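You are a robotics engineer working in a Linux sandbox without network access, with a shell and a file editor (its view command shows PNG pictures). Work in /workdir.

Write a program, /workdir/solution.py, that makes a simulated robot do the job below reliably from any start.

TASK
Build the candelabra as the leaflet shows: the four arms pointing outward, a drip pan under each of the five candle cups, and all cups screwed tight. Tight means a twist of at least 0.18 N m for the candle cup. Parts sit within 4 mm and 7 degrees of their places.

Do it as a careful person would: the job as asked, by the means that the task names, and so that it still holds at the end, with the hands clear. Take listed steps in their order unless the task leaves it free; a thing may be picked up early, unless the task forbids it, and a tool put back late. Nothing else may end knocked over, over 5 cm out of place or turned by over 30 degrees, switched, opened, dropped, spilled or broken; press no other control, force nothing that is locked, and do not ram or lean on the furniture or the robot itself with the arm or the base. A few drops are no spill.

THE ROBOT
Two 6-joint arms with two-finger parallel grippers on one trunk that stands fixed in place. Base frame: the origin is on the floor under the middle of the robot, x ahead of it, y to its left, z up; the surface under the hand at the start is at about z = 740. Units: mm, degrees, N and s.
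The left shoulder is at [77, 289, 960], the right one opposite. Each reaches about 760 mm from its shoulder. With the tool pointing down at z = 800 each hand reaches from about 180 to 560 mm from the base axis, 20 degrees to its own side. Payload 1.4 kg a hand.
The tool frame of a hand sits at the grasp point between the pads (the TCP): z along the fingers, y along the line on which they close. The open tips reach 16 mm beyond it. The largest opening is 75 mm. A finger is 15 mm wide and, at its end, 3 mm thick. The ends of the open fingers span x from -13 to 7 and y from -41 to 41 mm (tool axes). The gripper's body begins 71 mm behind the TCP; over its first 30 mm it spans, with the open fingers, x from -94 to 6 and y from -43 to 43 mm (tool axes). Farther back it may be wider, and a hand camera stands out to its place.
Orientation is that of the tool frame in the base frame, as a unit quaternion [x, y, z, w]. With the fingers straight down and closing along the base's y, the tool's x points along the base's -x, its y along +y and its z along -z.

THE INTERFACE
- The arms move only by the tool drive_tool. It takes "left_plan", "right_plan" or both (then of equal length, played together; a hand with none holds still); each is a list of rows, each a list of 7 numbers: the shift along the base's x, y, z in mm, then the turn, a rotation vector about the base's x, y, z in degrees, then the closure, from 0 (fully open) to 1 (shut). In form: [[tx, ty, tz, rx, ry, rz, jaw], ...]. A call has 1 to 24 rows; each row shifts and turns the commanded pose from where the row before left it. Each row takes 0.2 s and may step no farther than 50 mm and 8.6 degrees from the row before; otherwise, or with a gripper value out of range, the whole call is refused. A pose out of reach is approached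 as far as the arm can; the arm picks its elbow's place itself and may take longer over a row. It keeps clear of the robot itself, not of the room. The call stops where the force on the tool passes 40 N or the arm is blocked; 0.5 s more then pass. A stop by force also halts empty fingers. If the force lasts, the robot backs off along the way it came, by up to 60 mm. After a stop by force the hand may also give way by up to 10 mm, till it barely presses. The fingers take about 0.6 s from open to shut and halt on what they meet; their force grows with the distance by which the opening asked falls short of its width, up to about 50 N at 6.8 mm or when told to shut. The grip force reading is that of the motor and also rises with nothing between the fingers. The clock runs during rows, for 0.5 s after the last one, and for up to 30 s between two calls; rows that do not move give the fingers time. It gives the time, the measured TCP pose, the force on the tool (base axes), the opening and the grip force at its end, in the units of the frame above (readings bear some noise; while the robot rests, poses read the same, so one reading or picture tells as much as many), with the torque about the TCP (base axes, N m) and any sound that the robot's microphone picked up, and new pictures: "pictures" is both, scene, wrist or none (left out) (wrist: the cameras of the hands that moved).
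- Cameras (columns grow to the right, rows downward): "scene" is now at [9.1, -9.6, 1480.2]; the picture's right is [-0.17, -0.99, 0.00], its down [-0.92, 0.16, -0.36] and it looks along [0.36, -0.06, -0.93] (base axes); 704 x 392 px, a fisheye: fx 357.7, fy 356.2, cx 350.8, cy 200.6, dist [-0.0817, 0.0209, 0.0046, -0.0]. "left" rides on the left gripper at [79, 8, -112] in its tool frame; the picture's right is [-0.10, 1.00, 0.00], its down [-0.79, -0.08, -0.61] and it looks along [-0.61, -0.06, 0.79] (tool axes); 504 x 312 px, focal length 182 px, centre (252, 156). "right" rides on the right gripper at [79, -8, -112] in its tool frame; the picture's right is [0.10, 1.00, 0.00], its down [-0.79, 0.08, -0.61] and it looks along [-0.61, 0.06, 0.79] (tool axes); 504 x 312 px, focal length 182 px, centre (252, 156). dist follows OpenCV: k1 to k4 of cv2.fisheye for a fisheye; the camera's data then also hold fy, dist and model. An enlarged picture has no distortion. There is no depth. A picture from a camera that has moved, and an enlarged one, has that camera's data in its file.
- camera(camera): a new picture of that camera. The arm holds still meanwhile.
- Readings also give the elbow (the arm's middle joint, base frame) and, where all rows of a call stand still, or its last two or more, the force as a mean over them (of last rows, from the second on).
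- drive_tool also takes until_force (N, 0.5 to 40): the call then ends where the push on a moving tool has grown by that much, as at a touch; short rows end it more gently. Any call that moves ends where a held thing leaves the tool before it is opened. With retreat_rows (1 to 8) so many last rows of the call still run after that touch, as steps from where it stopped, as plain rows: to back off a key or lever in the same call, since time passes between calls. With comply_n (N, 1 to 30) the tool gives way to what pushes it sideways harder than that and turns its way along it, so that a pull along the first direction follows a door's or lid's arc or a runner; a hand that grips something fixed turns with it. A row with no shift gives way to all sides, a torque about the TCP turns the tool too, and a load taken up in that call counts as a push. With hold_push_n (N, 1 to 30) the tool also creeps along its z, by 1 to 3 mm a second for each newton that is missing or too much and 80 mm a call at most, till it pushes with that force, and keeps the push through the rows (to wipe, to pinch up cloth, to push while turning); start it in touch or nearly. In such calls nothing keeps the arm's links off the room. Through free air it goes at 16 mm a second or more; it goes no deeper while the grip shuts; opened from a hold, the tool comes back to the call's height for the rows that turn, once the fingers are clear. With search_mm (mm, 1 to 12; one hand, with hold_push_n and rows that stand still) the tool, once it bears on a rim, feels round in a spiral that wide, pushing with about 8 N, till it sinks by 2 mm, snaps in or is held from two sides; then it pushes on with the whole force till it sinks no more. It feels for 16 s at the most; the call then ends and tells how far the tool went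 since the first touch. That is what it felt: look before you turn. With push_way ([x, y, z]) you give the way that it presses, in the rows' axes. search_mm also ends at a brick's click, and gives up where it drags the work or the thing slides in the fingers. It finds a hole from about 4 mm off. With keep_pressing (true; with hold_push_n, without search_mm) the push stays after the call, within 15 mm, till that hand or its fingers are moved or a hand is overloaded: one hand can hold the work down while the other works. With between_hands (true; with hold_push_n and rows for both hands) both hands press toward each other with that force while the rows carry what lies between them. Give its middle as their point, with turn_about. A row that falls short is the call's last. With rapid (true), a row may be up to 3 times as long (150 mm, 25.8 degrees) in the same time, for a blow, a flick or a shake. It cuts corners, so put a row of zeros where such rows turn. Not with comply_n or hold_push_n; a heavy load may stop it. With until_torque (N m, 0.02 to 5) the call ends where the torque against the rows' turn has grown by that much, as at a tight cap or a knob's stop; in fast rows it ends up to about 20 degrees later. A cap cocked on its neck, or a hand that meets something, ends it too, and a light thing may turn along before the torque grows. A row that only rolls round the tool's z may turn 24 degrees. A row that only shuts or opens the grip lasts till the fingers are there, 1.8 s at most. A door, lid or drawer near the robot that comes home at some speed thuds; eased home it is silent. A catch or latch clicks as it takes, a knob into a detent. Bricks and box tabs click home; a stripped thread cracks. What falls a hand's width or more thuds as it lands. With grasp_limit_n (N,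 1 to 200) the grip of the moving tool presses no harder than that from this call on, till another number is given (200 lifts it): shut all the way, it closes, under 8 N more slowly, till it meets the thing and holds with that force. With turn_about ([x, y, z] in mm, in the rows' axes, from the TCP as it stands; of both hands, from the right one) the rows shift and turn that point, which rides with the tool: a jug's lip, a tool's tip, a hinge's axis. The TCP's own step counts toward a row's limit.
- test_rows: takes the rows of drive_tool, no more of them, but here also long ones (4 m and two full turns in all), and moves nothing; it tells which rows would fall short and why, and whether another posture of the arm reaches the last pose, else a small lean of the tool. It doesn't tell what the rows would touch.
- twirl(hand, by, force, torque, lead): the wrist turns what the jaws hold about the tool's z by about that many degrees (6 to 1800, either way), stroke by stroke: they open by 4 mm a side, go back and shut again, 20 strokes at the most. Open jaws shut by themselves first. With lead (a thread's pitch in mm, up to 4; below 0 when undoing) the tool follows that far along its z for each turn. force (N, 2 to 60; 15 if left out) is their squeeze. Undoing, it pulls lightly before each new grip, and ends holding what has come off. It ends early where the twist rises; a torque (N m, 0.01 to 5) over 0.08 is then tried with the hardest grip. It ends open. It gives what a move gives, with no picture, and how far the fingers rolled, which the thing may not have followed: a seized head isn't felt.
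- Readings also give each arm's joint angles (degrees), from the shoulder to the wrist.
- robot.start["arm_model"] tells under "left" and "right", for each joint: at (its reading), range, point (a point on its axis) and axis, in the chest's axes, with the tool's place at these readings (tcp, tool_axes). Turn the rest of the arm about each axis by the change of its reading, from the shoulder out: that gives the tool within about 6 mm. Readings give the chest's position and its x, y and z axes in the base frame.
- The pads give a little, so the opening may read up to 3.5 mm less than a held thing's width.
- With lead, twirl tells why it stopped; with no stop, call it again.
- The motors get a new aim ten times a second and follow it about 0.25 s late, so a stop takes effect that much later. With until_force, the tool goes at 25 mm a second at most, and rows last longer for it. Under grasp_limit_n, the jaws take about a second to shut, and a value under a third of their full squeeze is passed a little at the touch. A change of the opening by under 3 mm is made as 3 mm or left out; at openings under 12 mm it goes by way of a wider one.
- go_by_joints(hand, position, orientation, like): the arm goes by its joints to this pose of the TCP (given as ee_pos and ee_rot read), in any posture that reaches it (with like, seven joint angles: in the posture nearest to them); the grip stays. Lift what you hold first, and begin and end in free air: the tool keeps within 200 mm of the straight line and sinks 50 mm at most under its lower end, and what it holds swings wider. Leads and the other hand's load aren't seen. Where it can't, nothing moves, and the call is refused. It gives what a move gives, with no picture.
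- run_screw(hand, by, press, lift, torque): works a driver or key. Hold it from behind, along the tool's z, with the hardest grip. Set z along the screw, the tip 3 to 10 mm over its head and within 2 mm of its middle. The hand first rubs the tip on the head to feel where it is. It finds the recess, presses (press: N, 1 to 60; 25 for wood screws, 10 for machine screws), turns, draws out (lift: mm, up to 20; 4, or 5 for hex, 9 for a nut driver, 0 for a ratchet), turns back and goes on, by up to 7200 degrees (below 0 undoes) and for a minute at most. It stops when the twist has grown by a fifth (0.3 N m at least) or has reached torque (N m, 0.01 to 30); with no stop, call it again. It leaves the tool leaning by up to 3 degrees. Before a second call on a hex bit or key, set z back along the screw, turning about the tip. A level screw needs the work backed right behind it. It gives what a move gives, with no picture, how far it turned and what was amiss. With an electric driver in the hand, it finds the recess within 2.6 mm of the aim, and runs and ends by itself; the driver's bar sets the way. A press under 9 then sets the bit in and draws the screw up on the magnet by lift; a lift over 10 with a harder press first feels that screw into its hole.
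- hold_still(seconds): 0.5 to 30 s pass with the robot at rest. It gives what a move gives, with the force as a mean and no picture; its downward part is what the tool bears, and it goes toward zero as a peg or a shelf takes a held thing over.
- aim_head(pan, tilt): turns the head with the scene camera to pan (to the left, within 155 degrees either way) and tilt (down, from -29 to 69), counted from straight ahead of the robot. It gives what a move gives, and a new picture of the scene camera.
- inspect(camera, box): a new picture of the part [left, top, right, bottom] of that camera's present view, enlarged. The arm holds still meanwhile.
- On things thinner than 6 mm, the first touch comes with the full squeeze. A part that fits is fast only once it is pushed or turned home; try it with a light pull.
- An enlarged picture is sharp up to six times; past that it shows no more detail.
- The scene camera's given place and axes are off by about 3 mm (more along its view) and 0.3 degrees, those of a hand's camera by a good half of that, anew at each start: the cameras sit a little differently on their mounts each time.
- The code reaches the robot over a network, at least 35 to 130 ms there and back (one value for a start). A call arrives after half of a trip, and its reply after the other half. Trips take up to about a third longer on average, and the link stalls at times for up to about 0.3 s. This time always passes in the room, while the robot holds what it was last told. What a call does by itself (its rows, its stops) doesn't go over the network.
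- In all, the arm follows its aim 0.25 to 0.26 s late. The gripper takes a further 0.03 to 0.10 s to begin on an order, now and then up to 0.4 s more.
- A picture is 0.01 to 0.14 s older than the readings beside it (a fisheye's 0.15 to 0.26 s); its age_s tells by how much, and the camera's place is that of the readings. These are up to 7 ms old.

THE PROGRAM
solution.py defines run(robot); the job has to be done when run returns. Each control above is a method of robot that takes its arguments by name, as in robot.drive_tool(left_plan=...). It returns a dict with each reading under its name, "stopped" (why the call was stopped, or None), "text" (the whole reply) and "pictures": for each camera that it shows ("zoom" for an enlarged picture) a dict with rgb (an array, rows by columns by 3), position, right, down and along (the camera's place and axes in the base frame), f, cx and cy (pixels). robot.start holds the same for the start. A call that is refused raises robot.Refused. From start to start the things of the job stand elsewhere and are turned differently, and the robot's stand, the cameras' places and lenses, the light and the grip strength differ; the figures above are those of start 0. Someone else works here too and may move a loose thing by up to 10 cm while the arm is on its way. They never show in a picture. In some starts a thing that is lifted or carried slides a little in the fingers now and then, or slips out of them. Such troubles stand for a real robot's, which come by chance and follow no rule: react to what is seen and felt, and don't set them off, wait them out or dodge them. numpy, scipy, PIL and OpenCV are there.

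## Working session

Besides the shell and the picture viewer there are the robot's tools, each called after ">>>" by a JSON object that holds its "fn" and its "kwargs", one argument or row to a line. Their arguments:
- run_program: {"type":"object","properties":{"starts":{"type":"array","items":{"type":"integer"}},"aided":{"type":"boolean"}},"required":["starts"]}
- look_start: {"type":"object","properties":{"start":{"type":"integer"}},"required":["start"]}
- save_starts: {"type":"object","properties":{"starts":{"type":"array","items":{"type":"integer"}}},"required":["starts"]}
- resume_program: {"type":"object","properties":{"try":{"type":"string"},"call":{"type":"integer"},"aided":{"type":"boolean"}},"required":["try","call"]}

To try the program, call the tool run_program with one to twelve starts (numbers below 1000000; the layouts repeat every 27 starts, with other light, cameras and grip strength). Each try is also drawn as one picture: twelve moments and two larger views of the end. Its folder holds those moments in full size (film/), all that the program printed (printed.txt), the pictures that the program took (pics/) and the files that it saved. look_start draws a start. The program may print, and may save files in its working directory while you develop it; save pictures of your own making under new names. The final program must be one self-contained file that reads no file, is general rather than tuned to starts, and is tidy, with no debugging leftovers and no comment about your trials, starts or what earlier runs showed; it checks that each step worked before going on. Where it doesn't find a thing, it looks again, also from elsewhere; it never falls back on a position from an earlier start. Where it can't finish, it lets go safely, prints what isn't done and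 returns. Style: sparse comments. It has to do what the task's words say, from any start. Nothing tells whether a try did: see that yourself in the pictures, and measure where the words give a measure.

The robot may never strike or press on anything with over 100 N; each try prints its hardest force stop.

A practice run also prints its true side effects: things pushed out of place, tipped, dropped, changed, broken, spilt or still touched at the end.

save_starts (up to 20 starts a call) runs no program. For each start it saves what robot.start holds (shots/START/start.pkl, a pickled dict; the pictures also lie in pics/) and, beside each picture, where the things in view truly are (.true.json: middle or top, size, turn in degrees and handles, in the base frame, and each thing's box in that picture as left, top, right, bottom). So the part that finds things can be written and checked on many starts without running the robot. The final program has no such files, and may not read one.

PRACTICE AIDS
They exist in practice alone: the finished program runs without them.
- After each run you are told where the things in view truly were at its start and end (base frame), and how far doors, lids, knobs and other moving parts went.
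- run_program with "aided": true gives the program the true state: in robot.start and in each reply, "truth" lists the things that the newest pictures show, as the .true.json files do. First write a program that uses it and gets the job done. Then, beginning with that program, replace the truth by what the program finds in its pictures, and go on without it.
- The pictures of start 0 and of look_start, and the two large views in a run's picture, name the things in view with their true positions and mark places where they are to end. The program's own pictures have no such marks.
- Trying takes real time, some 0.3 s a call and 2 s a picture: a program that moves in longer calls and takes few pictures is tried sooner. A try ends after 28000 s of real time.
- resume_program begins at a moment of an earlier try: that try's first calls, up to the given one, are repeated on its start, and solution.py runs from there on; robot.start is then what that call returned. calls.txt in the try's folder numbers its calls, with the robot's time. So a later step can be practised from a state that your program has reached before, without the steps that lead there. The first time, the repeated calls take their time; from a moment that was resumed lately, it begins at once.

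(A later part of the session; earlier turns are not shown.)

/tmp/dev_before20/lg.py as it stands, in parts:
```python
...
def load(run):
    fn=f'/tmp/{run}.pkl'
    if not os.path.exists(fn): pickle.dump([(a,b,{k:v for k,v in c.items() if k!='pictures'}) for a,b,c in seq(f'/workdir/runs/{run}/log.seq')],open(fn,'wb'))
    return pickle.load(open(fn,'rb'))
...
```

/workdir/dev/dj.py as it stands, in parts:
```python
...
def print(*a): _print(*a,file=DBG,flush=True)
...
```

>>> {"fn": "run_program", "kwargs": {
  "starts": [124,125,126,127,128,129,130,131,132,133,134,135]
}}

```text
start 124: the program ran to its end; ended at 540 s after 441 calls; force stops 0; side effects: cb arm3 is still touched; picture: runs/041_start124/film.png
truly, at the start (base frame, mm): candelabra foot middle [551.0, 33.0, 830.0], turned 157.0 degrees; chased stem middle [436.0, 372.0, 762.0], turned 14.0 degrees; blue bead middle [411.0, 62.0, 749.0], turned 20.0 degrees; arm hub middle [293.0, 376.0, 753.0], turned -10.0 degrees; flanged neck middle [518.0, 356.0, 758.0], turned -105.0 degrees; scrolled arm middle [608.0, 345.0, 766.0], turned 148.0 degrees; drip pan middle [328.0, 53.0, 746.0], turned 38.0 degrees; scrolled arm middle [418.0, 118.0, 766.0], turned -168.0 degrees; drip pan middle [432.0, -11.0, 746.0], turned 18.0 degrees; scrolled arm middle [474.0, 473.0, 766.0], turned -70.0 degrees; drip pan middle [434.0, -102.0, 746.0], turned 54.0 degrees; scrolled arm middle [572.0, 498.0, 766.0], turned 52.0 degrees; drip pan middle [359.0, -349.0, 746.0], turned 54.0 degrees; drip pan middle [533.0, -191.0, 746.0], turned -16.0 degrees; candle cup middle [385.0, -242.0, 756.0], turned -82.0 degrees; candle cup middle [306.0, -99.0, 756.0], turned 8.0 degrees
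truly, at the end (base frame, mm): candelabra foot middle [398.0, 7.0, 830.0], turned 158.0 degrees; chased stem middle [397.0, 6.0, 796.0], turned -54.0 degrees; blue bead middle [398.0, 6.0, 828.0], turned -13.0 degrees; arm hub middle [398.0, 6.0, 850.0], turned -130.0 degrees; flanged neck middle [518.0, 356.0, 758.0], turned -105.0 degrees; scrolled arm middle [361.0, 37.0, 865.0], turned 140.0 degrees; drip pan middle [369.0, 461.0, 746.0], turned 109.0 degrees; scrolled arm middle [367.0, -31.0, 864.0], turned -130.0 degrees; drip pan middle [413.0, -455.0, 746.0], turned -43.0 degrees; scrolled arm middle [435.0, -25.0, 865.0], turned -40.0 degrees; drip pan middle [472.0, -277.0, 746.0], turned 34.0 degrees; scrolled arm middle [549.0, 476.0, 893.0], turned -30.0 degrees; drip pan middle [359.0, -349.0, 746.0], turned 54.0 degrees; drip pan middle [533.0, -191.0, 746.0], turned -16.0 degrees; candle cup middle [385.0, -242.0, 756.0], turned -82.0 degrees; candle cup middle [328.0, -140.0, 756.0], turned 7.0 degrees
Not done: the arm was badly held. Still to be fitted: 1 arm, 1 neck, 5 pan, 5 cup.
The left hand is not parked: the arm was badly held.

start 125: the program ran to its end; ended at 1541 s after 1242 calls; force stops 0; side effects: none; picture: runs/041_start125/film.png
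truly, at the start (base frame, mm): candelabra foot middle [531.0, -15.0, 830.0], turned -13.0 degrees; chased stem middle [627.0, 106.0, 762.0], turned 163.0 degrees; blue bead middle [513.0, 252.0, 749.0], turned 152.0 degrees; arm hub middle [642.0, -19.0, 753.0], turned 11.0 degrees; flanged neck middle [604.0, 258.0, 758.0], turned -134.0 degrees; scrolled arm middle [453.0, 415.0, 766.0], turned 6.0 degrees; drip pan middle [524.0, -429.0, 746.0], turned -60.0 degrees; scrolled arm middle [471.0, 349.0, 766.0], turned 88.0 degrees; drip pan middle [588.0, -230.0, 746.0], turned 57.0 degrees; scrolled arm middle [493.0, -172.0, 766.0], turned -46.0 degrees; drip pan middle [438.0, -389.0, 746.0], turned -118.0 degrees; scrolled arm middle [411.0, 323.0, 766.0], turned -83.0 degrees; drip pan middle [379.0, -228.0, 746.0], turned -107.0 degrees; drip pan middle [406.0, 13.0, 746.0], turned 61.0 degrees; candle cup middle [376.0, -66.0, 756.0], turned -54.0 degrees; candle cup middle [474.0, -316.0, 756.0], turned 85.0 degrees
truly, at the end (base frame, mm): candelabra foot middle [384.0, 5.0, 830.0], turned -11.0 degrees; chased stem middle [384.0, 5.0, 796.0], turned 140.0 degrees; blue bead middle [384.0, 5.0, 828.0], turned 109.0 degrees; arm hub middle [384.0, 5.0, 850.0], turned 46.0 degrees; flanged neck middle [384.0, 4.0, 889.0], turned -178.0 degrees; scrolled arm middle [351.0, 39.0, 865.0], turned 133.0 degrees; drip pan middle [331.0, 60.0, 886.0], turned 4.0 degrees; scrolled arm middle [417.0, -29.0, 865.0], turned -47.0 degrees; drip pan middle [442.0, 57.0, 885.0], turned 70.0 degrees; scrolled arm middle [419.0, 38.0, 865.0], turned 41.0 degrees; drip pan middle [384.0, 4.0, 913.0], turned -60.0 degrees; scrolled arm middle [350.0, -29.0, 865.0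], turned -135.0 degrees; drip pan middle [330.0, -50.0, 885.0], turned -71.0 degrees; drip pan middle [437.0, -50.0, 886.0], turned 80.0 degrees; candle cup middle [384.0, 5.0, 928.0], turned -62.0 degrees; candle cup middle [437.0, -51.0, 901.0], turned 94.0 degrees

start 126: the program ran to its end; ended at 1502 s after 1126 calls; force stops 0; side effects: none; picture: runs/041_start126/film.png
truly, at the start (base frame, mm): candelabra foot middle [467.0, 30.0, 830.0], turned 176.0 degrees; chased stem middle [610.0, 266.0, 762.0], turned -143.0 degrees; blue bead middle [599.0, 91.0, 749.0], turned 167.0 degrees; arm hub middle [636.0, 372.0, 753.0], turned 119.0 degrees; flanged neck middle [505.0, 364.0, 758.0], turned 23.0 degrees; scrolled arm middle [423.0, 131.0, 766.0], turned 21.0 degrees; drip pan middle [317.0, -26.0, 746.0], turned 5.0 degrees; scrolled arm middle [395.0, 287.0, 773.0], turned -148.0 degrees; drip pan middle [301.0, -242.0, 746.0], turned 150.0 degrees; scrolled arm middle [322.0, 85.0, 766.0], turned 49.0 degrees; drip pan middle [453.0, -405.0, 746.0], turned -168.0 degrees; scrolled arm middle [569.0, 218.0, 766.0], turned -3.0 degrees; drip pan middle [444.0, -224.0, 746.0], turned -23.0 degrees; drip pan middle [607.0, -388.0, 746.0], turned 29.0 degrees; candle cup middle [460.0, -122.0, 756.0], turned 50.0 degrees; candle cup middle [573.0, -69.0, 756.0], turned -29.0 degrees
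truly, at the end (base frame, mm): candelabra foot middle [400.0, -1.0, 830.0], turned 170.0 degrees; chased stem middle [400.0, 0.0, 796.0], turned 179.0 degrees; blue bead middle [401.0, 0.0, 828.0], turned 159.0 degrees; arm hub middle [400.0, 0.0, 850.0], turned 45.0 degrees; flanged neck middle [400.0, -1.0, 889.0], turned -23.0 degrees; scrolled arm middle [433.0, -35.0, 865.0], turned -48.0 degrees; drip pan middle [400.0, -1.0, 913.0], turned 1.0 degrees; scrolled arm middle [368.0, 35.0, 865.0], turned 132.0 degrees; drip pan middle [453.0, -57.0, 886.0], turned 162.0 degrees; scrolled arm middle [434.0, 33.0, 865.0], turned 44.0 degrees; drip pan middle [348.0, 56.0, 886.0], turned -105.0 degrees; scrolled arm middle [365.0, -33.0, 865.0], turned -137.0 degrees; drip pan middle [344.0, -53.0, 885.0], turned -11.0 degrees; drip pan middle [456.0, 54.0, 886.0], turned 103.0 degrees; candle cup middle [455.0, 54.0, 900.0], turned -9.0 degrees; candle cup middle [348.0, 56.0, 900.0], turned -28.0 degrees

start 127: the program ran to its end; ended at 1428 s after 1095 calls; force stops 0; side effects: none; picture: runs/041_start127/film.png
truly, at the start (base frame, mm): candelabra foot middle [592.0, -10.0, 830.0], turned -92.0 degrees; chased stem middle [518.0, -194.0, 762.0], turned -134.0 degrees; blue bead middle [652.0, 365.0, 749.0], turned 2.0 degrees; arm hub middle [398.0, 65.0, 753.0], turned -61.0 degrees; flanged neck middle [481.0, 306.0, 758.0], turned 32.0 degrees; scrolled arm middle [530.0, 123.0, 766.0], turned -8.0 degrees; drip pan middle [473.0, 41.0, 746.0], turned -93.0 degrees; scrolled arm middle [437.0, -155.0, 766.0], turned 7.0 degrees; drip pan middle [436.0, -270.0, 746.0], turned 152.0 degrees; scrolled arm middle [696.0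, 289.0, 766.0], turned 154.0 degrees; drip pan middle [400.0, -384.0, 746.0], turned 96.0 degrees; scrolled arm middle [562.0, 421.0, 766.0], turned 20.0 degrees; drip pan middle [589.0, -138.0, 746.0], turned -49.0 degrees; drip pan middle [712.0, -300.0, 746.0], turned 133.0 degrees; candle cup middle [545.0, -283.0, 756.0], turned 16.0 degrees; candle cup middle [627.0, -210.0, 756.0], turned 38.0 degrees
truly, at the end (base frame, mm): candelabra foot middle [382.0, -6.0, 830.0], turned -93.0 degrees; chased stem middle [383.0, -7.0, 796.0], turned -129.0 degrees; blue bead middle [382.0, -6.0, 828.0], turned -56.0 degrees; arm hub middle [383.0, -6.0, 850.0], turned -52.0 degrees; flanged neck middle [383.0, -7.0, 889.0], turned -24.0 degrees; scrolled arm middle [411.0, -45.0, 865.0], turned -55.0 degrees; drip pan middle [383.0, -7.0, 913.0], turned -119.0 degrees; scrolled arm middle [421.0, 22.0, 865.0], turned 36.0 degrees; drip pan middle [428.0, -69.0, 885.0], turned 168.0 degrees; scrolled arm middle [355.0, 33.0, 865.0], turned 125.0 degrees; drip pan middle [321.0, -52.0, 886.0], turned 148.0 degrees; scrolled arm middle [345.0, -35.0, 865.0], turned -144.0 degrees; drip pan middle [444.0, 39.0, 886.0], turned -32.0 degrees; drip pan middle [339.0, 56.0, 886.0], turned 152.0 degrees; candle cup middle [428.0, -69.0, 900.0], turned 16.0 degrees; candle cup middle [445.0, 39.0, 901.0], turned 50.0 degrees

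start 128: the program ran to its end; ended at 1261 s after 960 calls; force stops 0; side effects: none; picture: runs/041_start128/film.png
truly, at the start (base frame, mm): candelabra foot middle [465.0, -20.0, 830.0], turned 137.0 degrees; chased stem middle [622.0, 221.0, 762.0], turned -54.0 degrees; blue bead middle [558.0, 200.0, 749.0], turned 95.0 degrees; arm hub middle [299.0, 304.0, 753.0], turned -116.0 degrees; flanged neck middle [464.0, 271.0, 758.0], turned -29.0 degrees; scrolled arm middle [383.0, -190.0, 766.0], turned -47.0 degrees; drip pan middle [335.0, -417.0, 746.0], turned 162.0 degrees; scrolled arm middle [405.0, 361.0, 766.0], turned 35.0 degrees; drip pan middle [466.0, -457.0, 746.0], turned -61.0 degrees; scrolled arm middle [377.0, 271.0, 766.0], turned 61.0 degrees; drip pan middle [301.0, -206.0, 746.0], turned 166.0 degrees; scrolled arm middle [355.0, 134.0, 773.0], turned -58.0 degrees; drip pan middle [560.0, -379.0, 746.0], turned -25.0 degrees; drip pan middle [473.0, -157.0, 746.0], turned -114.0 degrees; candle cup middle [370.0, -281.0, 756.0], turned 140.0 degrees; candle cup middle [581.0, -155.0, 756.0], turned 154.0 degrees
truly, at the end (base frame, mm): candelabra foot middle [377.0, -9.0, 830.0], turned 133.0 degrees; chased stem middle [377.0, -9.0, 796.0], turned -87.0 degrees; blue bead middle [377.0, -8.0, 828.0], turned 61.0 degrees; arm hub middle [377.0, -9.0, 850.0], turned 137.0 degrees; flanged neck middle [377.0, -8.0, 889.0], turned -73.0 degrees; scrolled arm middle [411.0, 25.0, 865.0], turned 44.0 degrees; drip pan middle [323.0, 45.0, 886.0], turned -143.0 degrees; scrolled arm middle [412.0, -42.0, 865.0], turned -43.0 degrees; drip pan middle [432.0, -62.0, 886.0], turned -4.0 degrees; scrolled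 arm middle [344.0, -43.0, 865.0], turned -135.0 degrees; drip pan middle [432.0, 45.0, 886.0], turned -170.0 degrees; scrolled arm middle [343.0, 25.0, 865.0], turned 134.0 degrees; drip pan middle [377.0, -9.0, 913.0], turned 24.0 degrees; drip pan middle [323.0, -63.0, 886.0], turned -98.0 degrees; candle cup middle [432.0, 46.0, 900.0], turned 113.0 degrees; candle cup middle [377.0, -9.0, 928.0], turned 66.0 degrees

start 129: the program ran to its end; ended at 1341 s after 1046 calls; force stops 0; side effects: none; picture: runs/041_start129/film.png
truly, at the start (base frame, mm): candelabra foot middle [391.0, 112.0, 830.0], turned 163.0 degrees; chased stem middle [681.0, 415.0, 762.0], turned -81.0 degrees; blue bead middle [524.0, 376.0, 749.0], turned 98.0 degrees; arm hub middle [448.0, 376.0, 753.0], turned -122.0 degrees; flanged neck middle [589.0, 357.0, 758.0], turned 38.0 degrees; scrolled arm middle [566.0, 64.0, 766.0], turned 94.0 degrees; drip pan middle [592.0, 190.0, 746.0], turned 43.0 degrees; scrolled arm middle [520.0, 202.0, 766.0], turned -106.0 degrees; drip pan middle [449.0, -292.0, 746.0], turned -87.0 degrees; scrolled arm middle [495.0, 85.0, 766.0], turned 88.0 degrees; drip pan middle [506.0, -130.0, 746.0], turned 71.0 degrees; scrolled arm middle [548.0, -69.0, 766.0], turned 176.0 degrees; drip pan middle [418.0, -151.0, 746.0], turned -118.0 degrees; drip pan middle [427.0, -37.0, 746.0], turned 62.0 degrees; candle cup middle [420.0, -233.0, 756.0], turned -98.0 degrees; candle cup middle [646.0, -131.0, 756.0], turned 117.0 degrees
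truly, at the end (base frame, mm): candelabra foot middle [384.0, 13.0, 830.0], turned 159.0 degrees; chased stem middle [384.0, 14.0, 796.0], turned -135.0 degrees; blue bead middle [384.0, 14.0, 828.0], turned 43.0 degrees; arm hub middle [385.0, 14.0, 850.0], turned -134.0 degrees; flanged neck middle [384.0, 13.0, 889.0], turned -8.0 degrees; scrolled arm middle [418.0, 48.0, 865.0], turned 45.0 degrees; drip pan middle [439.0, 69.0, 886.0], turned 10.0 degrees; scrolled arm middle [418.0, -21.0, 865.0], turned -47.0 degrees; drip pan middle [384.0, 13.0, 913.0], turned -44.0 degrees; scrolled arm middle [352.0, 49.0, 865.0], turned 132.0 degrees; drip pan middle [330.0, -40.0, 885.0], turned 97.0 degrees; scrolled arm middle [351.0, -20.0, 865.0], turned -136.0 degrees; drip pan middle [437.0, -42.0, 886.0], turned -105.0 degrees; drip pan middle [334.0, 70.0, 885.0], turned 73.0 degrees; candle cup middle [438.0, -42.0, 901.0], turned -97.0 degrees; candle cup middle [439.0, 69.0, 900.0], turned 124.0 degrees

start 130: the program ran to its end; ended at 1446 s after 1124 calls; force stops 0; side effects: none; picture: runs/041_start130/film.png
truly, at the start (base frame, mm): candelabra foot middle [501.0, 60.0, 830.0], turned -90.0 degrees; chased stem middle [395.0, 145.0, 762.0], turned -110.0 degrees; blue bead middle [584.0, 180.0, 749.0], turned 107.0 degrees; arm hub middle [422.0, 448.0, 753.0], turned 157.0 degrees; flanged neck middle [657.0, 368.0, 758.0], turned 154.0 degrees; scrolled arm middle [346.0, 359.0, 766.0], turned 16.0 degrees; drip pan middle [393.0, 27.0, 746.0], turned -40.0 degrees; scrolled arm middle [317.0, 157.0, 766.0], turned 31.0 degrees; drip pan middle [318.0, -222.0, 746.0], turned 171.0 degrees; scrolled arm middle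 [546.0, 249.0, 766.0], turned 154.0 degrees; drip pan middle [591.0, -224.0, 746.0], turned -93.0 degrees; scrolled arm middle [537.0, 357.0, 766.0], turned -87.0 degrees; drip pan middle [352.0, -111.0, 746.0], turned 53.0 degrees; drip pan middle [556.0, -38.0, 746.0], turned 87.0 degrees; candle cup middle [297.0, -18.0, 756.0], turned 60.0 degrees; candle cup middle [486.0, -88.0, 756.0], turned -68.0 degrees
truly, at the end (base frame, mm): candelabra foot middle [379.0, -3.0, 830.0], turned -92.0 degrees; chased stem middle [379.0, -2.0, 796.0], turned -120.0 degrees; blue bead middle [379.0, -2.0, 828.0], turned 71.0 degrees; arm hub middle [380.0, -3.0, 850.0], turned 41.0 degrees; flanged neck middle [380.0, -2.0, 889.0], turned 105.0 degrees; scrolled arm middle [417.0, 28.0, 865.0], turned 39.0 degrees; drip pan middle [380.0, -3.0, 913.0], turned -45.0 degrees; scrolled arm middle [343.0, -34.0, 865.0], turned -140.0 degrees; drip pan middle [332.0, 56.0, 885.0], turned -168.0 degrees; scrolled arm middle [349.0, 34.0, 865.0], turned 129.0 degrees; drip pan middle [321.0, -53.0, 885.0], turned -65.0 degrees; scrolled arm middle [410.0, -39.0, 865.0], turned -51.0 degrees; drip pan middle [429.0, -61.0, 886.0], turned 51.0 degrees; drip pan middle [440.0, 45.0, 885.0], turned 87.0 degrees; candle cup middle [429.0, -62.0, 901.0], turned 3.0 degrees; candle cup middle [331.0, 57.0, 900.0], turned -161.0 degrees

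start 131: the program ran to its end; ended at 1380 s after 1079 calls; force stops 0; side effects: none; picture: runs/041_start131/film.png
truly, at the start (base frame, mm): candelabra foot middle [342.0, 155.0, 830.0], turned 61.0 degrees; chased stem middle [473.0, 58.0, 762.0], turned -96.0 degrees; blue bead middle [327.0, 534.0, 749.0], turned 25.0 degrees; arm hub middle [615.0, 443.0, 753.0], turned -30.0 degrees; flanged neck middle [320.0, 459.0, 758.0], turned -24.0 degrees; scrolled arm middle [470.0, 248.0, 766.0], turned -111.0 degrees; drip pan middle [274.0, -58.0, 746.0], turned 98.0 degrees; scrolled arm middle [255.0, 287.0, 766.0], turned -81.0 degrees; drip pan middle [592.0, -162.0, 746.0], turned 177.0 degrees; scrolled arm middle [480.0, 407.0, 766.0], turned 101.0 degrees; drip pan middle [429.0, -165.0, 746.0], turned -158.0 degrees; scrolled arm middle [545.0, 201.0, 766.0], turned 122.0 degrees; drip pan middle [409.0, -274.0, 746.0], turned 136.0 degrees; drip pan middle [469.0, -14.0, 746.0], turned -50.0 degrees; candle cup middle [301.0, 35.0, 756.0], turned 115.0 degrees; candle cup middle [455.0, 132.0, 756.0], turned -4.0 degrees
truly, at the end (base frame, mm): candelabra foot middle [369.0, 10.0, 830.0], turned 55.0 degrees; chased stem middle [370.0, 10.0, 796.0], turned -115.0 degrees; blue bead middle [370.0, 10.0, 828.0], turned -66.0 degrees; arm hub middle [370.0, 10.0, 850.0], turned -144.0 degrees; flanged neck middle [369.0, 9.0, 889.0], turned -111.0 degrees; scrolled arm middle [410.0, 37.0, 865.0], turned 34.0 degrees; drip pan middle [328.0, 73.0, 885.0], turned 79.0 degrees; scrolled arm middle [330.0, -17.0, 865.0], turned -146.0 degrees; drip pan middle [434.0, 53.0, 885.0], turned -168.0 degrees; scrolled arm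 middle [397.0, -30.0, 865.0], turned -56.0 degrees; drip pan middle [307.0, -33.0, 885.0], turned -138.0 degrees; scrolled arm middle [343.0, 49.0, 865.0], turned 123.0 degrees; drip pan middle [413.0, -54.0, 886.0], turned 160.0 degrees; drip pan middle [370.0, 9.0, 913.0], turned -53.0 degrees; candle cup middle [369.0, 10.0, 928.0], turned -61.0 degrees; candle cup middle [328.0, 74.0, 900.0], turned -53.0 degrees

start 132: the program ran to its end; ended at 1468 s after 1102 calls; force stops 0; side effects: none; picture: runs/041_start132/film.png
truly, at the start (base frame, mm): candelabra foot middle [468.0, 17.0, 830.0], turned -93.0 degrees; chased stem middle [585.0, 207.0, 762.0], turned 91.0 degrees; blue bead middle [661.0, 282.0, 749.0], turned -59.0 degrees; arm hub middle [403.0, 451.0, 753.0], turned -89.0 degrees; flanged neck middle [648.0, 201.0, 758.0], turned -114.0 degrees; scrolled arm middle [354.0, 101.0, 766.0], turned 88.0 degrees; drip pan middle [437.0, -109.0, 746.0], turned -60.0 degrees; scrolled arm middle [385.0, 265.0, 773.0], turned -173.0 degrees; drip pan middle [516.0, -194.0, 746.0], turned 27.0 degrees; scrolled arm middle [596.0, 67.0, 766.0], turned 77.0 degrees; drip pan middle [414.0, -260.0, 746.0], turned -13.0 degrees; scrolled arm middle [328.0, 192.0, 766.0], turned 93.0 degrees; drip pan middle [575.0, -58.0, 746.0], turned -14.0 degrees; drip pan middle [348.0, -71.0, 746.0], turned 94.0 degrees; candle cup middle [373.0, -406.0, 756.0], turned -135.0 degrees; candle cup middle [525.0, -281.0, 756.0], turned -66.0 degrees
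truly, at the end (base frame, mm): candelabra foot middle [365.0, 21.0, 830.0], turned -91.0 degrees; chased stem middle [365.0, 21.0, 796.0], turned 61.0 degrees; blue bead middle [365.0, 22.0, 828.0], turned -99.0 degrees; arm hub middle [365.0, 21.0, 850.0], turned -132.0 degrees; flanged neck middle [366.0, 22.0, 889.0], turned -157.0 degrees; scrolled arm middle [400.0, -12.0, 865.0], turned -45.0 degrees; drip pan middle [314.0, -36.0, 885.0], turned -43.0 degrees; scrolled arm middle [331.0, 54.0, 865.0], turned 136.0 degrees; drip pan middle [421.0, -33.0, 886.0], turned 63.0 degrees; scrolled arm middle [399.0, 55.0, 865.0], turned 44.0 degrees; drip pan middle [310.0, 73.0, 886.0], turned 37.0 degrees; scrolled arm middle [333.0, -15.0, 865.0], turned -132.0 degrees; drip pan middle [419.0, 76.0, 885.0], turned 0.0 degrees; drip pan middle [364.0, 21.0, 913.0], turned 99.0 degrees; candle cup middle [310.0, 74.0, 901.0], turned -76.0 degrees; candle cup middle [420.0, -32.0, 901.0], turned -53.0 degrees

start 133: the program ran to its end; ended at 1508 s after 1158 calls; force stops 0; side effects: none; picture: runs/041_start133/film.png
truly, at the start (base frame, mm): candelabra foot middle [610.0, -46.0, 830.0], turned -100.0 degrees; chased stem middle [638.0, 253.0, 762.0], turned 158.0 degrees; blue bead middle [703.0, 271.0, 749.0], turned 18.0 degrees; arm hub middle [467.0, 226.0, 753.0], turned 63.0 degrees; flanged neck middle [533.0, 361.0, 758.0], turned 69.0 degrees; scrolled arm middle [462.0, -167.0, 766.0], turned 99.0 degrees; drip pan middle [443.0, 10.0, 746.0], turned -15.0 degrees; scrolled arm middle [544.0, 229.0, 766.0], turned 87.0 degrees; drip pan middle [477.0, -258.0, 746.0], turned 44.0 degrees; scrolled arm middle [526.0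, -166.0, 766.0], turned 138.0 degrees; drip pan middle [569.0, -485.0, 746.0], turned 125.0 degrees; scrolled arm middle [651.0, 121.0, 766.0], turned 53.0 degrees; drip pan middle [554.0, -234.0, 746.0], turned -177.0 degrees; drip pan middle [445.0, -79.0, 746.0], turned 104.0 degrees; candle cup middle [676.0, -296.0, 756.0], turned 53.0 degrees; candle cup middle [602.0, -298.0, 756.0], turned -62.0 degrees
truly, at the end (base frame, mm): candelabra foot middle [422.0, -10.0, 830.0], turned -99.0 degrees; chased stem middle [423.0, -10.0, 796.0], turned 124.0 degrees; blue bead middle [423.0, -11.0, 828.0], turned -10.0 degrees; arm hub middle [423.0, -10.0, 850.0], turned 40.0 degrees; flanged neck middle [423.0, -10.0, 889.0], turned 18.0 degrees; scrolled arm middle [454.0, -47.0, 865.0], turned -51.0 degrees; drip pan middle [483.0, 37.0, 885.0], turned -7.0 degrees; scrolled arm middle [393.0, 27.0, 865.0], turned 127.0 degrees; drip pan middle [423.0, -11.0, 913.0], turned 64.0 degrees; scrolled arm middle [386.0, -40.0, 865.0], turned -142.0 degrees; drip pan middle [472.0, -69.0, 886.0], turned 165.0 degrees; scrolled arm middle [460.0, 20.0, 865.0], turned 38.0 degrees; drip pan middle [363.0, -57.0, 885.0], turned -159.0 degrees; drip pan middle [377.0, 50.0, 885.0], turned 132.0 degrees; candle cup middle [363.0, -58.0, 900.0], turned 158.0 degrees; candle cup middle [376.0, 51.0, 900.0], turned 73.0 degrees

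start 134: the program ran to its end; ended at 1342 s after 1058 calls; force stops 0; side effects: none; picture: runs/041_start134/film.png
truly, at the start (base frame, mm): candelabra foot middle [491.0, 1.0, 830.0], turned 99.0 degrees; chased stem middle [545.0, 116.0, 762.0], turned 76.0 degrees; blue bead middle [473.0, 338.0, 749.0], turned -174.0 degrees; arm hub middle [462.0, 112.0, 753.0], turned 65.0 degrees; flanged neck middle [510.0, 231.0, 758.0], turned -96.0 degrees; scrolled arm middle [291.0, 212.0, 772.0], turned 90.0 degrees; drip pan middle [426.0, -138.0, 746.0], turned 8.0 degrees; scrolled arm middle [329.0, 365.0, 766.0], turned 130.0 degrees; drip pan middle [339.0, -206.0, 746.0], turned 81.0 degrees; scrolled arm middle [273.0, 122.0, 766.0], turned 174.0 degrees; drip pan middle [255.0, -2.0, 746.0], turned 177.0 degrees; scrolled arm middle [574.0, 361.0, 766.0], turned -5.0 degrees; drip pan middle [371.0, 116.0, 746.0], turned 172.0 degrees; drip pan middle [536.0, -432.0, 746.0], turned -153.0 degrees; candle cup middle [326.0, -418.0, 756.0], turned -150.0 degrees; candle cup middle [259.0, -216.0, 756.0], turned 157.0 degrees
truly, at the end (base frame, mm): candelabra foot middle [360.0, -6.0, 830.0], turned 95.0 degrees; chased stem middle [360.0, -6.0, 796.0], turned 77.0 degrees; blue bead middle [360.0, -6.0, 828.0], turned 126.0 degrees; arm hub middle [360.0, -6.0, 850.0], turned 40.0 degrees; flanged neck middle [361.0, -6.0, 889.0], turned -148.0 degrees; scrolled arm middle [398.0, 23.0, 865.0], turned 37.0 degrees; drip pan middle [407.0, -66.0, 886.0], turned 16.0 degrees; scrolled arm middle [331.0, 32.0, 865.0], turned 128.0 degrees; drip pan middle [361.0, -6.0, 913.0], turned 99.0 degrees; scrolled arm middle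 [323.0, -36.0, 865.0], turned -140.0 degrees; drip pan middle [313.0, 54.0, 886.0], turned 156.0 degrees; scrolled arm middle [390.0, -43.0, 865.0], turned -53.0 degrees; drip pan middle [421.0, 41.0, 885.0], turned 159.0 degrees; drip pan middle [300.0, -54.0, 885.0], turned -93.0 degrees; candle cup middle [407.0, -66.0, 901.0], turned -117.0 degrees; candle cup middle [301.0, -55.0, 900.0], turned 113.0 degrees

start 135: the program ran to its end; ended at 1339 s after 1052 calls; force stops 0; side effects: none; picture: runs/041_start135/film.png
truly, at the start (base frame, mm): candelabra foot middle [499.0, 8.0, 830.0], turned -80.0 degrees; chased stem middle [501.0, 292.0, 762.0], turned 85.0 degrees; blue bead middle [353.0, 26.0, 749.0], turned 118.0 degrees; arm hub middle [615.0, 312.0, 753.0], turned 19.0 degrees; flanged neck middle [321.0, 112.0, 758.0], turned -18.0 degrees; scrolled arm middle [510.0, 131.0, 766.0], turned 48.0 degrees; drip pan middle [410.0, -184.0, 746.0], turned -93.0 degrees; scrolled arm middle [292.0, 217.0, 766.0], turned -91.0 degrees; drip pan middle [333.0, -146.0, 746.0], turned -94.0 degrees; scrolled arm middle [369.0, 349.0, 766.0], turned 91.0 degrees; drip pan middle [349.0, -363.0, 746.0], turned -25.0 degrees; scrolled arm middle [432.0, 279.0, 766.0], turned 2.0 degrees; drip pan middle [538.0, -139.0, 746.0], turned -68.0 degrees; drip pan middle [442.0, -301.0, 746.0], turned 140.0 degrees; candle cup middle [583.0, -273.0, 756.0], turned 173.0 degrees; candle cup middle [600.0, 16.0, 756.0], turned 60.0 degrees
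truly, at the end (base frame, mm): candelabra foot middle [354.0, -34.0, 830.0], turned -82.0 degrees; chased stem middle [354.0, -35.0, 796.0], turned 26.0 degrees; blue bead middle [354.0, -34.0, 828.0], turned 60.0 degrees; arm hub middle [354.0, -34.0, 850.0], turned -50.0 degrees; flanged neck middle [354.0, -35.0, 889.0], turned -38.0 degrees; scrolled arm middle [385.0, -71.0, 865.0], turned -50.0 degrees; drip pan middle [415.0, 13.0, 886.0], turned -168.0 degrees; scrolled arm middle [317.0, -64.0, 865.0], turned -142.0 degrees; drip pan middle [307.0, 25.0, 886.0], turned -96.0 degrees; scrolled arm middle [324.0, 3.0, 865.0], turned 128.0 degrees; drip pan middle [294.0, -82.0, 885.0], turned 24.0 degrees; scrolled arm middle [392.0, -4.0, 865.0], turned 37.0 degrees; drip pan middle [403.0, -94.0, 885.0], turned -47.0 degrees; drip pan middle [353.0, -35.0, 913.0], turned -179.0 degrees; candle cup middle [404.0, -93.0, 900.0], turned -179.0 degrees; candle cup middle [294.0, -82.0, 900.0], turned 14.0 degrees
```

View /workdir/runs/041_start124/film.png

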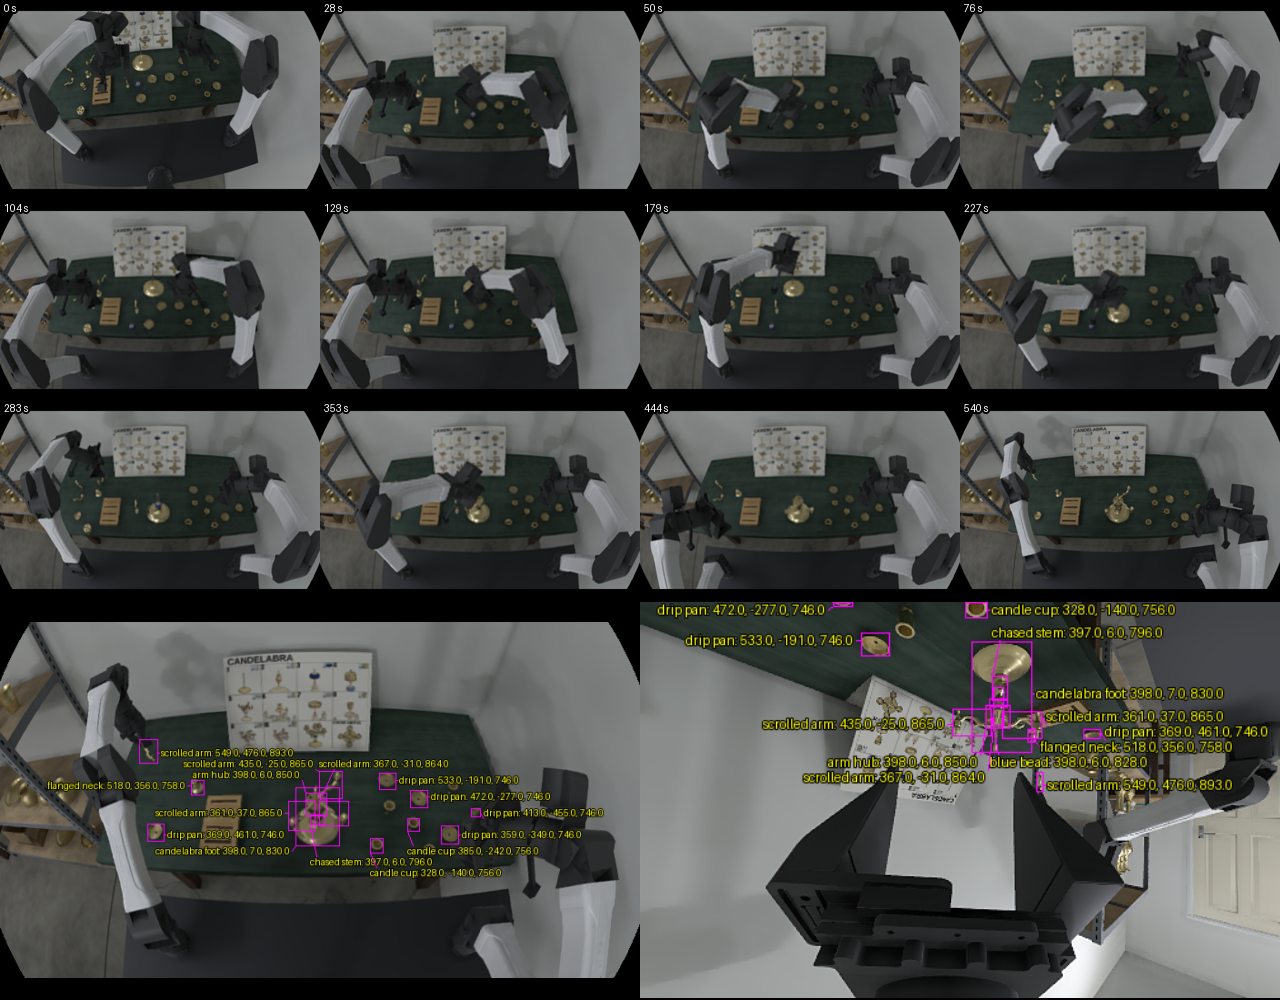

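```bash
cd /workdir/runs/041_start124; ls; ls pics | tail -40; tail -90 calls.txt | cut -c1-220; grep -n "badly held" -B30 -A8 /workdir/dev/bench.py | head -120
```

```text
calls.txt
film
film.png
pics
printed.txt
solution.py
396_zoom.json
396_zoom.png
406_zoom.json
406_zoom.png
407_zoom.json
407_zoom.png
412_zoom.json
412_zoom.png
414_zoom.json
414_zoom.png
418_zoom.json
418_zoom.png
422_zoom.json
422_zoom.png
425_zoom.json
425_zoom.png
426_zoom.json
426_zoom.png
427_zoom.json
427_zoom.png
429_zoom.json
429_zoom.png
430_zoom.json
430_zoom.png
431_zoom.json
431_zoom.png
440_zoom.json
440_zoom.png
441_zoom.json
441_zoom.png
452_zoom.json
452_zoom.png
453_zoom.json
453_zoom.png
456_zoom.json
456_zoom.png
459_zoom.json
459_zoom.png
466_zoom.json
466_zoom.png
352 425.2 s drive_tool
353 426.0 s drive_tool
354 426.8 s drive_tool
355 427.6 s drive_tool
356 428.4 s drive_tool
357 428.5 s inspect
358 428.7 s inspect
359 430.0 s drive_tool
360 430.8 s drive_tool
361 431.7 s drive_tool
362 432.5 s drive_tool
363 433.2 s drive_tool
364 434.0 s drive_tool
365 434.8 s drive_tool
366 436.0 s drive_tool
367 437.4 s drive_tool
368 437.5 s inspect
369 437.7 s inspect
370 443.8 s drive_tool
371 449.2 s drive_tool
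372 450.2 s drive_tool
373 450.3 s inspect
374 451.9 s drive_tool
375 452.0 s inspect
376 453.4 s drive_tool
377 454.6 s drive_tool
378 456.6 s drive_tool
379 456.7 s inspect
380 462.5 s drive_tool
381 464.9 s drive_tool
382 466.7 s hold_still
383 466.8 s inspect
384 469.2 s drive_tool
385 469.3 s inspect
386 469.5 s inspect
387 469.7 s inspect
388 472.1 s drive_tool
389 472.2 s inspect
390 472.6 s inspect
391 472.8 s inspect
392 473.7 s drive_tool
393 474.4 s drive_tool
394 475.2 s drive_tool
395 476.0 s drive_tool
396 476.8 s drive_tool
397 477.6 s drive_tool
398 478.4 s drive_tool
399 479.2 s drive_tool
400 479.3 s inspect
401 479.5 s inspect
402 480.8 s drive_tool
403 481.6 s drive_tool
404 482.5 s drive_tool
405 483.4 s drive_tool
406 484.2 s drive_tool
407 485.0 s drive_tool
408 485.8 s drive_tool
409 486.5 s drive_tool
410 487.7 s drive_tool
411 489.1 s drive_tool
412 489.2 s inspect
413 489.4 s inspect
414 495.5 s drive_tool
415 495.5 s inspect
416 497.2 s drive_tool
417 498.8 s hold_still
418 498.8 s inspect
419 500.3 s drive_tool
420 502.1 s hold_still
421 503.4 s drive_tool
422 505.2 s hold_still
423 507.2 s drive_tool
424 509.1 s hold_still
425 509.2 s inspect
426 510.7 s drive_tool
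427 513.0 s hold_still
428 515.1 s drive_tool
429 518.3 s hold_still
430 521.6 s drive_tool
431 526.4 s hold_still
432 527.9 s drive_tool
433 529.3 s drive_tool
434 530.6 s drive_tool
435 531.9 s drive_tool
436 533.1 s drive_tool
437 534.5 s drive_tool
438 535.8 s drive_tool
439 537.1 s drive_tool
440 538.4 s drive_tool
441 539.8 s drive_tool
277-        if route.lack > 10 and route.gaps.min() < 5:
278-            raise Failed("no way was clear")
279-        self.park(self.other(hand), [*route.poses, *onward])
280-        self.run_along(hand, route, opening)
281-        if not hand.settle(goal, 3, 1.5):
282-            raise Failed("a hand did not get to its place")
283-
284-    def plan(self, thing, goals):
285-        """For each goal the cheapest grasp that serves both here and there."""
286-        best, families, others = [Plan(np.inf)] * len(goals), grasps(thing), self.obstacles(thing)
287-        every = np.vstack([others, thing.cloud])
288-        every = every[np.linalg.norm(every - thing.centre, axis=1) < 420]
289-        # An arm that stands across a slot jams in it unless it is lifted near its peg.
290-        if (rack := self.rack_under(thing.pose[:3, 3])) and abs(rack.pose[:3, 0] @ thing.pose[:3, 0]) < 0.9:
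291-            families = [(cost + 15 * (width > 10), tools, width) for cost, tools, width in families]
292-        for hand in sorted(self.hands, key=lambda h: -h.sign * thing.centre[1]):
293-            for cost, tools, width in families:
294-                start = cheapest(hand, approach(tools), cost, every, width, False, max(p.cost for p in best), self.spare)
295-                for k, goal in enumerate(goals if start.opening else ()):
296-                    ways = goal.ways @ inv(thing.pose) @ tools[0]
297-                    end = cheapest(hand, ways, start.cost + goal.costs, others, width, True, best[k].cost)
298-                    if end.opening:
299-                        best[k] = Plan(end.cost, hand, tools[start.index], width, start.opening, end.index)
300-        return best
301-
302-    def ending(self, hand, goal):
303-        """The best way to the goal for what the hand holds: the thing's last pose, and the opening to let go with."""
304-        ways = goal.ways @ inv(hand.held.local)
305-        end = cheapest(hand, ways, goal.costs, self.obstacles(hand.held), hand.grasped, True, spare=0.1)
306-        if not end.opening:
307:            raise Failed(f"the {hand.held.kind} was badly held")
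308-        return goal.ways[end.index, 0], end.opening
309-
310-    def jog(self, thing, doubt):
311-        """Allows for a thing having moved; a held one stays midway between the pads."""
312-        thing.loosen(doubt)
313-        for hand in (h for h in self.hands if h.held is thing):
314-            pinch, across = apply(thing.pose, hand.pinch), np.r_[hand.pose[:3, 1], 0, 0, 0]
315-            info = np.outer(across, across) / 0.15 ** 2
```

```bash
cd /workdir/runs/041_start124; python3 - <<'E'
import cv2,numpy as np,json
ims=[]
for n in (440,441,452,453,456,459,466):
    im=cv2.imread(f'pics/{n}_zoom.png'); j=json.load(open(f'pics/{n}_zoom.json')); print(n,im.shape,{k:(np.round(v,2).tolist() if isinstance(v,list) else v) for k,v in j.items()})
    s=400/max(im.shape[:2]); im=cv2.resize(im,None,fx=s,fy=s); c=np.zeros((400,400,3),np.uint8); c[:im.shape[0],:im.shape[1]]=im[:400,:400]; cv2.putText(c,str(n),(5,20),0,0.7,(0,255,255),2); ims.append(c)
ims.append(np.zeros_like(ims[0]))
cv2.imwrite('/tmp/m.png',np.vstack([np.hstack(ims[:4]),np.hstack(ims[4:])]))
E
cat /workdir/dev/bench.py | sed -n 300,560p
```

```text
440 (312, 504, 3) {'position': [352.7, 66.0, 968.9], 'right': [0.72, 0.69, 0.01], 'down': [0.42, -0.45, 0.79], 'along': [0.55, -0.57, -0.62], 'f': 330.7, 'cx': 251.1, 'cy': 171.5, 'age_s': 0.022}
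441 (312, 504, 3) {'position': [113.4, -337.5, 1056.4], 'right': [-0.65, 0.76, 0.02], 'down': [0.06, 0.02, 1.0], 'along': [0.76, 0.65, -0.05], 'f': 1090.5, 'cx': 192.0, 'cy': 504.0, 'age_s': 0.046}
452 (312, 504, 3) {'position': [353.3, 66.1, 1002.5], 'right': [0.73, 0.69, 0.01], 'down': [0.42, -0.45, 0.79], 'along': [0.54, -0.57, -0.62], 'f': 408.0, 'cx': 254.2, 'cy': 253.6, 'age_s': 0.019}
453 (312, 504, 3) {'position': [113.3, -337.4, 1056.3], 'right': [-0.65, 0.76, 0.02], 'down': [0.06, 0.02, 1.0], 'along': [0.76, 0.65, -0.05], 'f': 1090.5, 'cx': 192.0, 'cy': 528.0, 'age_s': 0.033}
456 (312, 504, 3) {'position': [481.6, 402.4, 908.4], 'right': [-0.71, 0.7, 0.02], 'down': [0.42, 0.4, 0.82], 'along': [0.57, 0.59, -0.58], 'f': 383.2, 'cx': 257.3, 'cy': 261.4, 'age_s': 0.023}
459 (312, 504, 3) {'position': [491.4, 409.8, 863.3], 'right': [-0.72, 0.7, 0.03], 'down': [0.42, 0.4, 0.82], 'along': [0.56, 0.6, -0.58], 'f': 453.7, 'cx': 253.2, 'cy': 214.7, 'age_s': 0.042}
466 (312, 504, 3) {'position': [485.9, 406.4, 906.7], 'right': [-0.71, 0.7, 0.03], 'down': [0.43, 0.4, 0.81], 'along': [0.56, 0.59, -0.58], 'f': 426.1, 'cx': 255.5, 'cy': 179.4, 'age_s': 0.028}
        return best

    def ending(self, hand, goal):
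        """The best way to the goal for what the hand holds: the thing's last pose, and the opening to let go with."""
        ways = goal.ways @ inv(hand.held.local)
        end = cheapest(hand, ways, goal.costs, self.obstacles(hand.held), hand.grasped, True, spare=0.1)
        if not end.opening:
            raise Failed(f"the {hand.held.kind} was badly held")
        return goal.ways[end.index, 0], end.opening

    def jog(self, thing, doubt):
        """Allows for a thing having moved; a held one stays midway between the pads."""
        thing.loosen(doubt)
        for hand in (h for h in self.hands if h.held is thing):
            pinch, across = apply(thing.pose, hand.pinch), np.r_[hand.pose[:3, 1], 0, 0, 0]
            info = np.outer(across, across) / 0.15 ** 2
            self.belief.update(self.relative(thing, hand, pinch)[0], info, info[:, :3] @ (hand.pose[:3, 3] - pinch))

    def holds(self, hand):
        """Finds anew how the thing sits in the fingers; if it is not seen there, it may hang lower."""
        thing, hand.droop = hand.held, 0
        for camera in (hand.camera, self.other(hand).camera, self.scene) if hand.gripping else ():
            view = self.picture(camera, thing.cloud, 12)
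            self.jog(thing, spread(0.7, 1.5))
            if self.see(view, thing, least=0.7):
                return True
            pinch, across = apply(thing.pose, hand.pinch), hand.pose[:3, 1]
            slides = [shifted(np.r_[0, 0, 0, np.radians(turn) * across], pinch) @ thing.pose for turn in range(-32, 33, 8)]
            if better := self.better_pose(view, thing, [(thing.pose, spread(1, 1.5)), *((t, spread(3, 4)) for t in slides)]):
                thing.put(hand, inv(hand.pose) @ better[0], spread(2, 3))
            if self.see(view, thing):
                return True
        hand.droop = thing.shape.radius
        return False

    def check_hold(self, hand):
        if not self.holds(hand):
            raise Failed(f"the {hand.held.kind} slipped")

    def sight_loose(self, hand, thing):
        """Finds a thing and its neighbours from above it."""
        view = self.picture(hand.camera, thing.cloud, 35)
        if thing.pose[2, 2] < 0.9 or not self.see(view, thing):
            thing.loosen(spread([6, 6, 0], [0, 0, 8]))
            if not thing.built:
                self.rematch(view, thing)
            if not self.see(view, thing):
                raise Failed(f"the {thing.kind} was not in its place")
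        for near in self.things:
            if near is not thing and not near.parent and np.linalg.norm(near.centre - thing.centre) < 50 + near.shape.radius:
                self.see(view, near)

    def take(self, thing, plan):
        """Shuts the fingers on a thing, guided by the hand's camera."""
        hand, then = plan.hand, thing.pose

        def grasp():
            now = thing.pose
            if thing.shape.round:
                now = aligned(pose(then[:3, :3], now[:3, 3]), now[:3, 2])
            tool = now @ inv(then) @ plan.tool
            if gap_between(tool, plan.tool)[1] > 25 or np.isinf(effort(hand, tool[None, None], 0)):
                raise Failed(f"the {thing.kind} was turned")
            if hand_gap(tool, self.obstacles(thing), plan.opening, plan.opening) < -0.5:
                raise Failed(f"something was too near the {thing.kind}")
            return tool

        self.travel(hand, standoff(plan.tool), plan.opening, [plan.tool])
        self.sight_loose(hand, thing)
        stopped = hand.move(standoff(grasp(), 45), standoff(grasp(), 18))
        if not self.look(hand.camera, thing, 12):
            self.sight_loose(hand, thing)
        if stopped or hand.move(standoff(grasp(), 14), grasp(), mm=6) or not hand.settle(grasp(), 1.2, 1):
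            raise Failed(f"the hand met something by the {thing.kind}")
        local, hand.found = inv(hand.pose) @ thing.pose, thing.pose[:3, :3]
        hand.pinch = apply(inv(thing.pose) @ grasp(), 8 * UP)
        hand.grip(0, grasp_limit_n=200)
        if not -4.5 < hand.width - plan.width < 3:
            hand.grip(plan.opening)
            raise Failed(f"the fingers missed the {thing.kind}")
        thing.put(hand, local, spread([1.2, 1, 1.2], [1.5, 3, 1.5]))
        hand.held, hand.grasped = thing, plan.width

    def unrack(self, hand, rack, tool):
        """Lifts the held thing off the rack; if that comes along, sets both down again."""
        hand.move(raised(tool, 24), standoff(tool), mm=5)
        rack.loosen(spread([3, 3, 0], [0, 0, 3]))
        if any(self.look(camera, rack) for camera in (hand.camera, self.scene)):
            return True
        hand.move(raised(tool, 24), mm=5, until_force=12)
        hand.tare()
        hand.lower(tool)
        return False

    def pry(self, hand, rack):
        """Rolls an arm that clamps the rack between peg and knob over its scroll, which levers it out."""
        def fine(t):
            return hand.chain.room(hand.joints_for(t)) > 3 and clearance(hand, t, points, hand.width, hand.width) > 1.5

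        arm, points = hand.held.pose, self.obstacles(hand.held, rack)
        if hand.held.kind != "arm" or arm[2, 2] < 0.9 or abs(rack.pose[:3, 0] @ arm[:3, 0]) > 0.3 or not hand.gripping:
            return False
        pivot, turns = apply(arm, 13.7 * UP), np.radians(np.arange(0, 71, 5))
        ways = ([shifted(np.r_[0, 0, 0, side * turn * arm[:3, 0]], pivot) @ hand.pose for turn in turns] for side in (1, -1))
        way = max((list(itertools.takewhile(fine, way)) for way in ways), key=len)
        self.park(self.other(hand), way)
        hand.move(*way, mm=4, deg=3)
        hand.move(*(raised(t, 19) for t in way[::-1]), mm=5, deg=5)
        return True

    def pick(self, thing, plan):
        self.take(thing, plan)
        hand, tool, place = plan.hand, plan.hand.pose, thing.pose
        if not (rack := self.rack_under(thing.cloud)):
            hand.move(raised(tool, 14), standoff(tool))
        elif not (self.unrack(hand, rack, tool) or self.pry(hand, rack) and self.unrack(hand, rack, tool)):
            thing.put(None, place, PROPPED)
            self.release(hand, plan.opening, 50)
            raise Failed(f"the {thing.kind} stuck in the rack")
        self.check_hold(hand)

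    def release(self, hand, opening, rise):
        hand.held = None
        hand.grip(opening)
        hand.move(raised(hand.pose, rise), mm=16)

    def stand(self, hand, opening):
        """Lets go of a thing that rests on the table, and checks that it stays."""
        thing = hand.held
        local = moved(levelled(thing.shape, thing.pose[:3, :3]), [*thing.centre[:2], TABLE])
        thing.put(None, local, ON_TABLE if local[2, 2] > 0.9 else LYING)
        self.release(hand, opening, 50)
        if not self.look(hand.camera, thing, 20):
            raise Failed(f"the {thing.kind} did not stay where it was put")

    def put_down(self, hand, goal):
        """Sets the held thing on the table by touch."""
        spot, opening = self.ending(hand, goal)
        self.travel(hand, raised(spot, 55) @ inv(hand.held.local))
        if self.holds(hand) and gap_between(hand.held.pose, spot)[1] < 20:
            hand.settle(raised(spot, 50) @ inv(hand.held.local), 1.5, 0.5)
        hand.tare()
        hand.lower(raised(hand.pose, TABLE - 6 - hand.held.cloud[:, 2].min()))
        if not hand.gripping:
            raise Failed(f"the {hand.held.kind} slipped")
        self.stand(hand, opening)
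```

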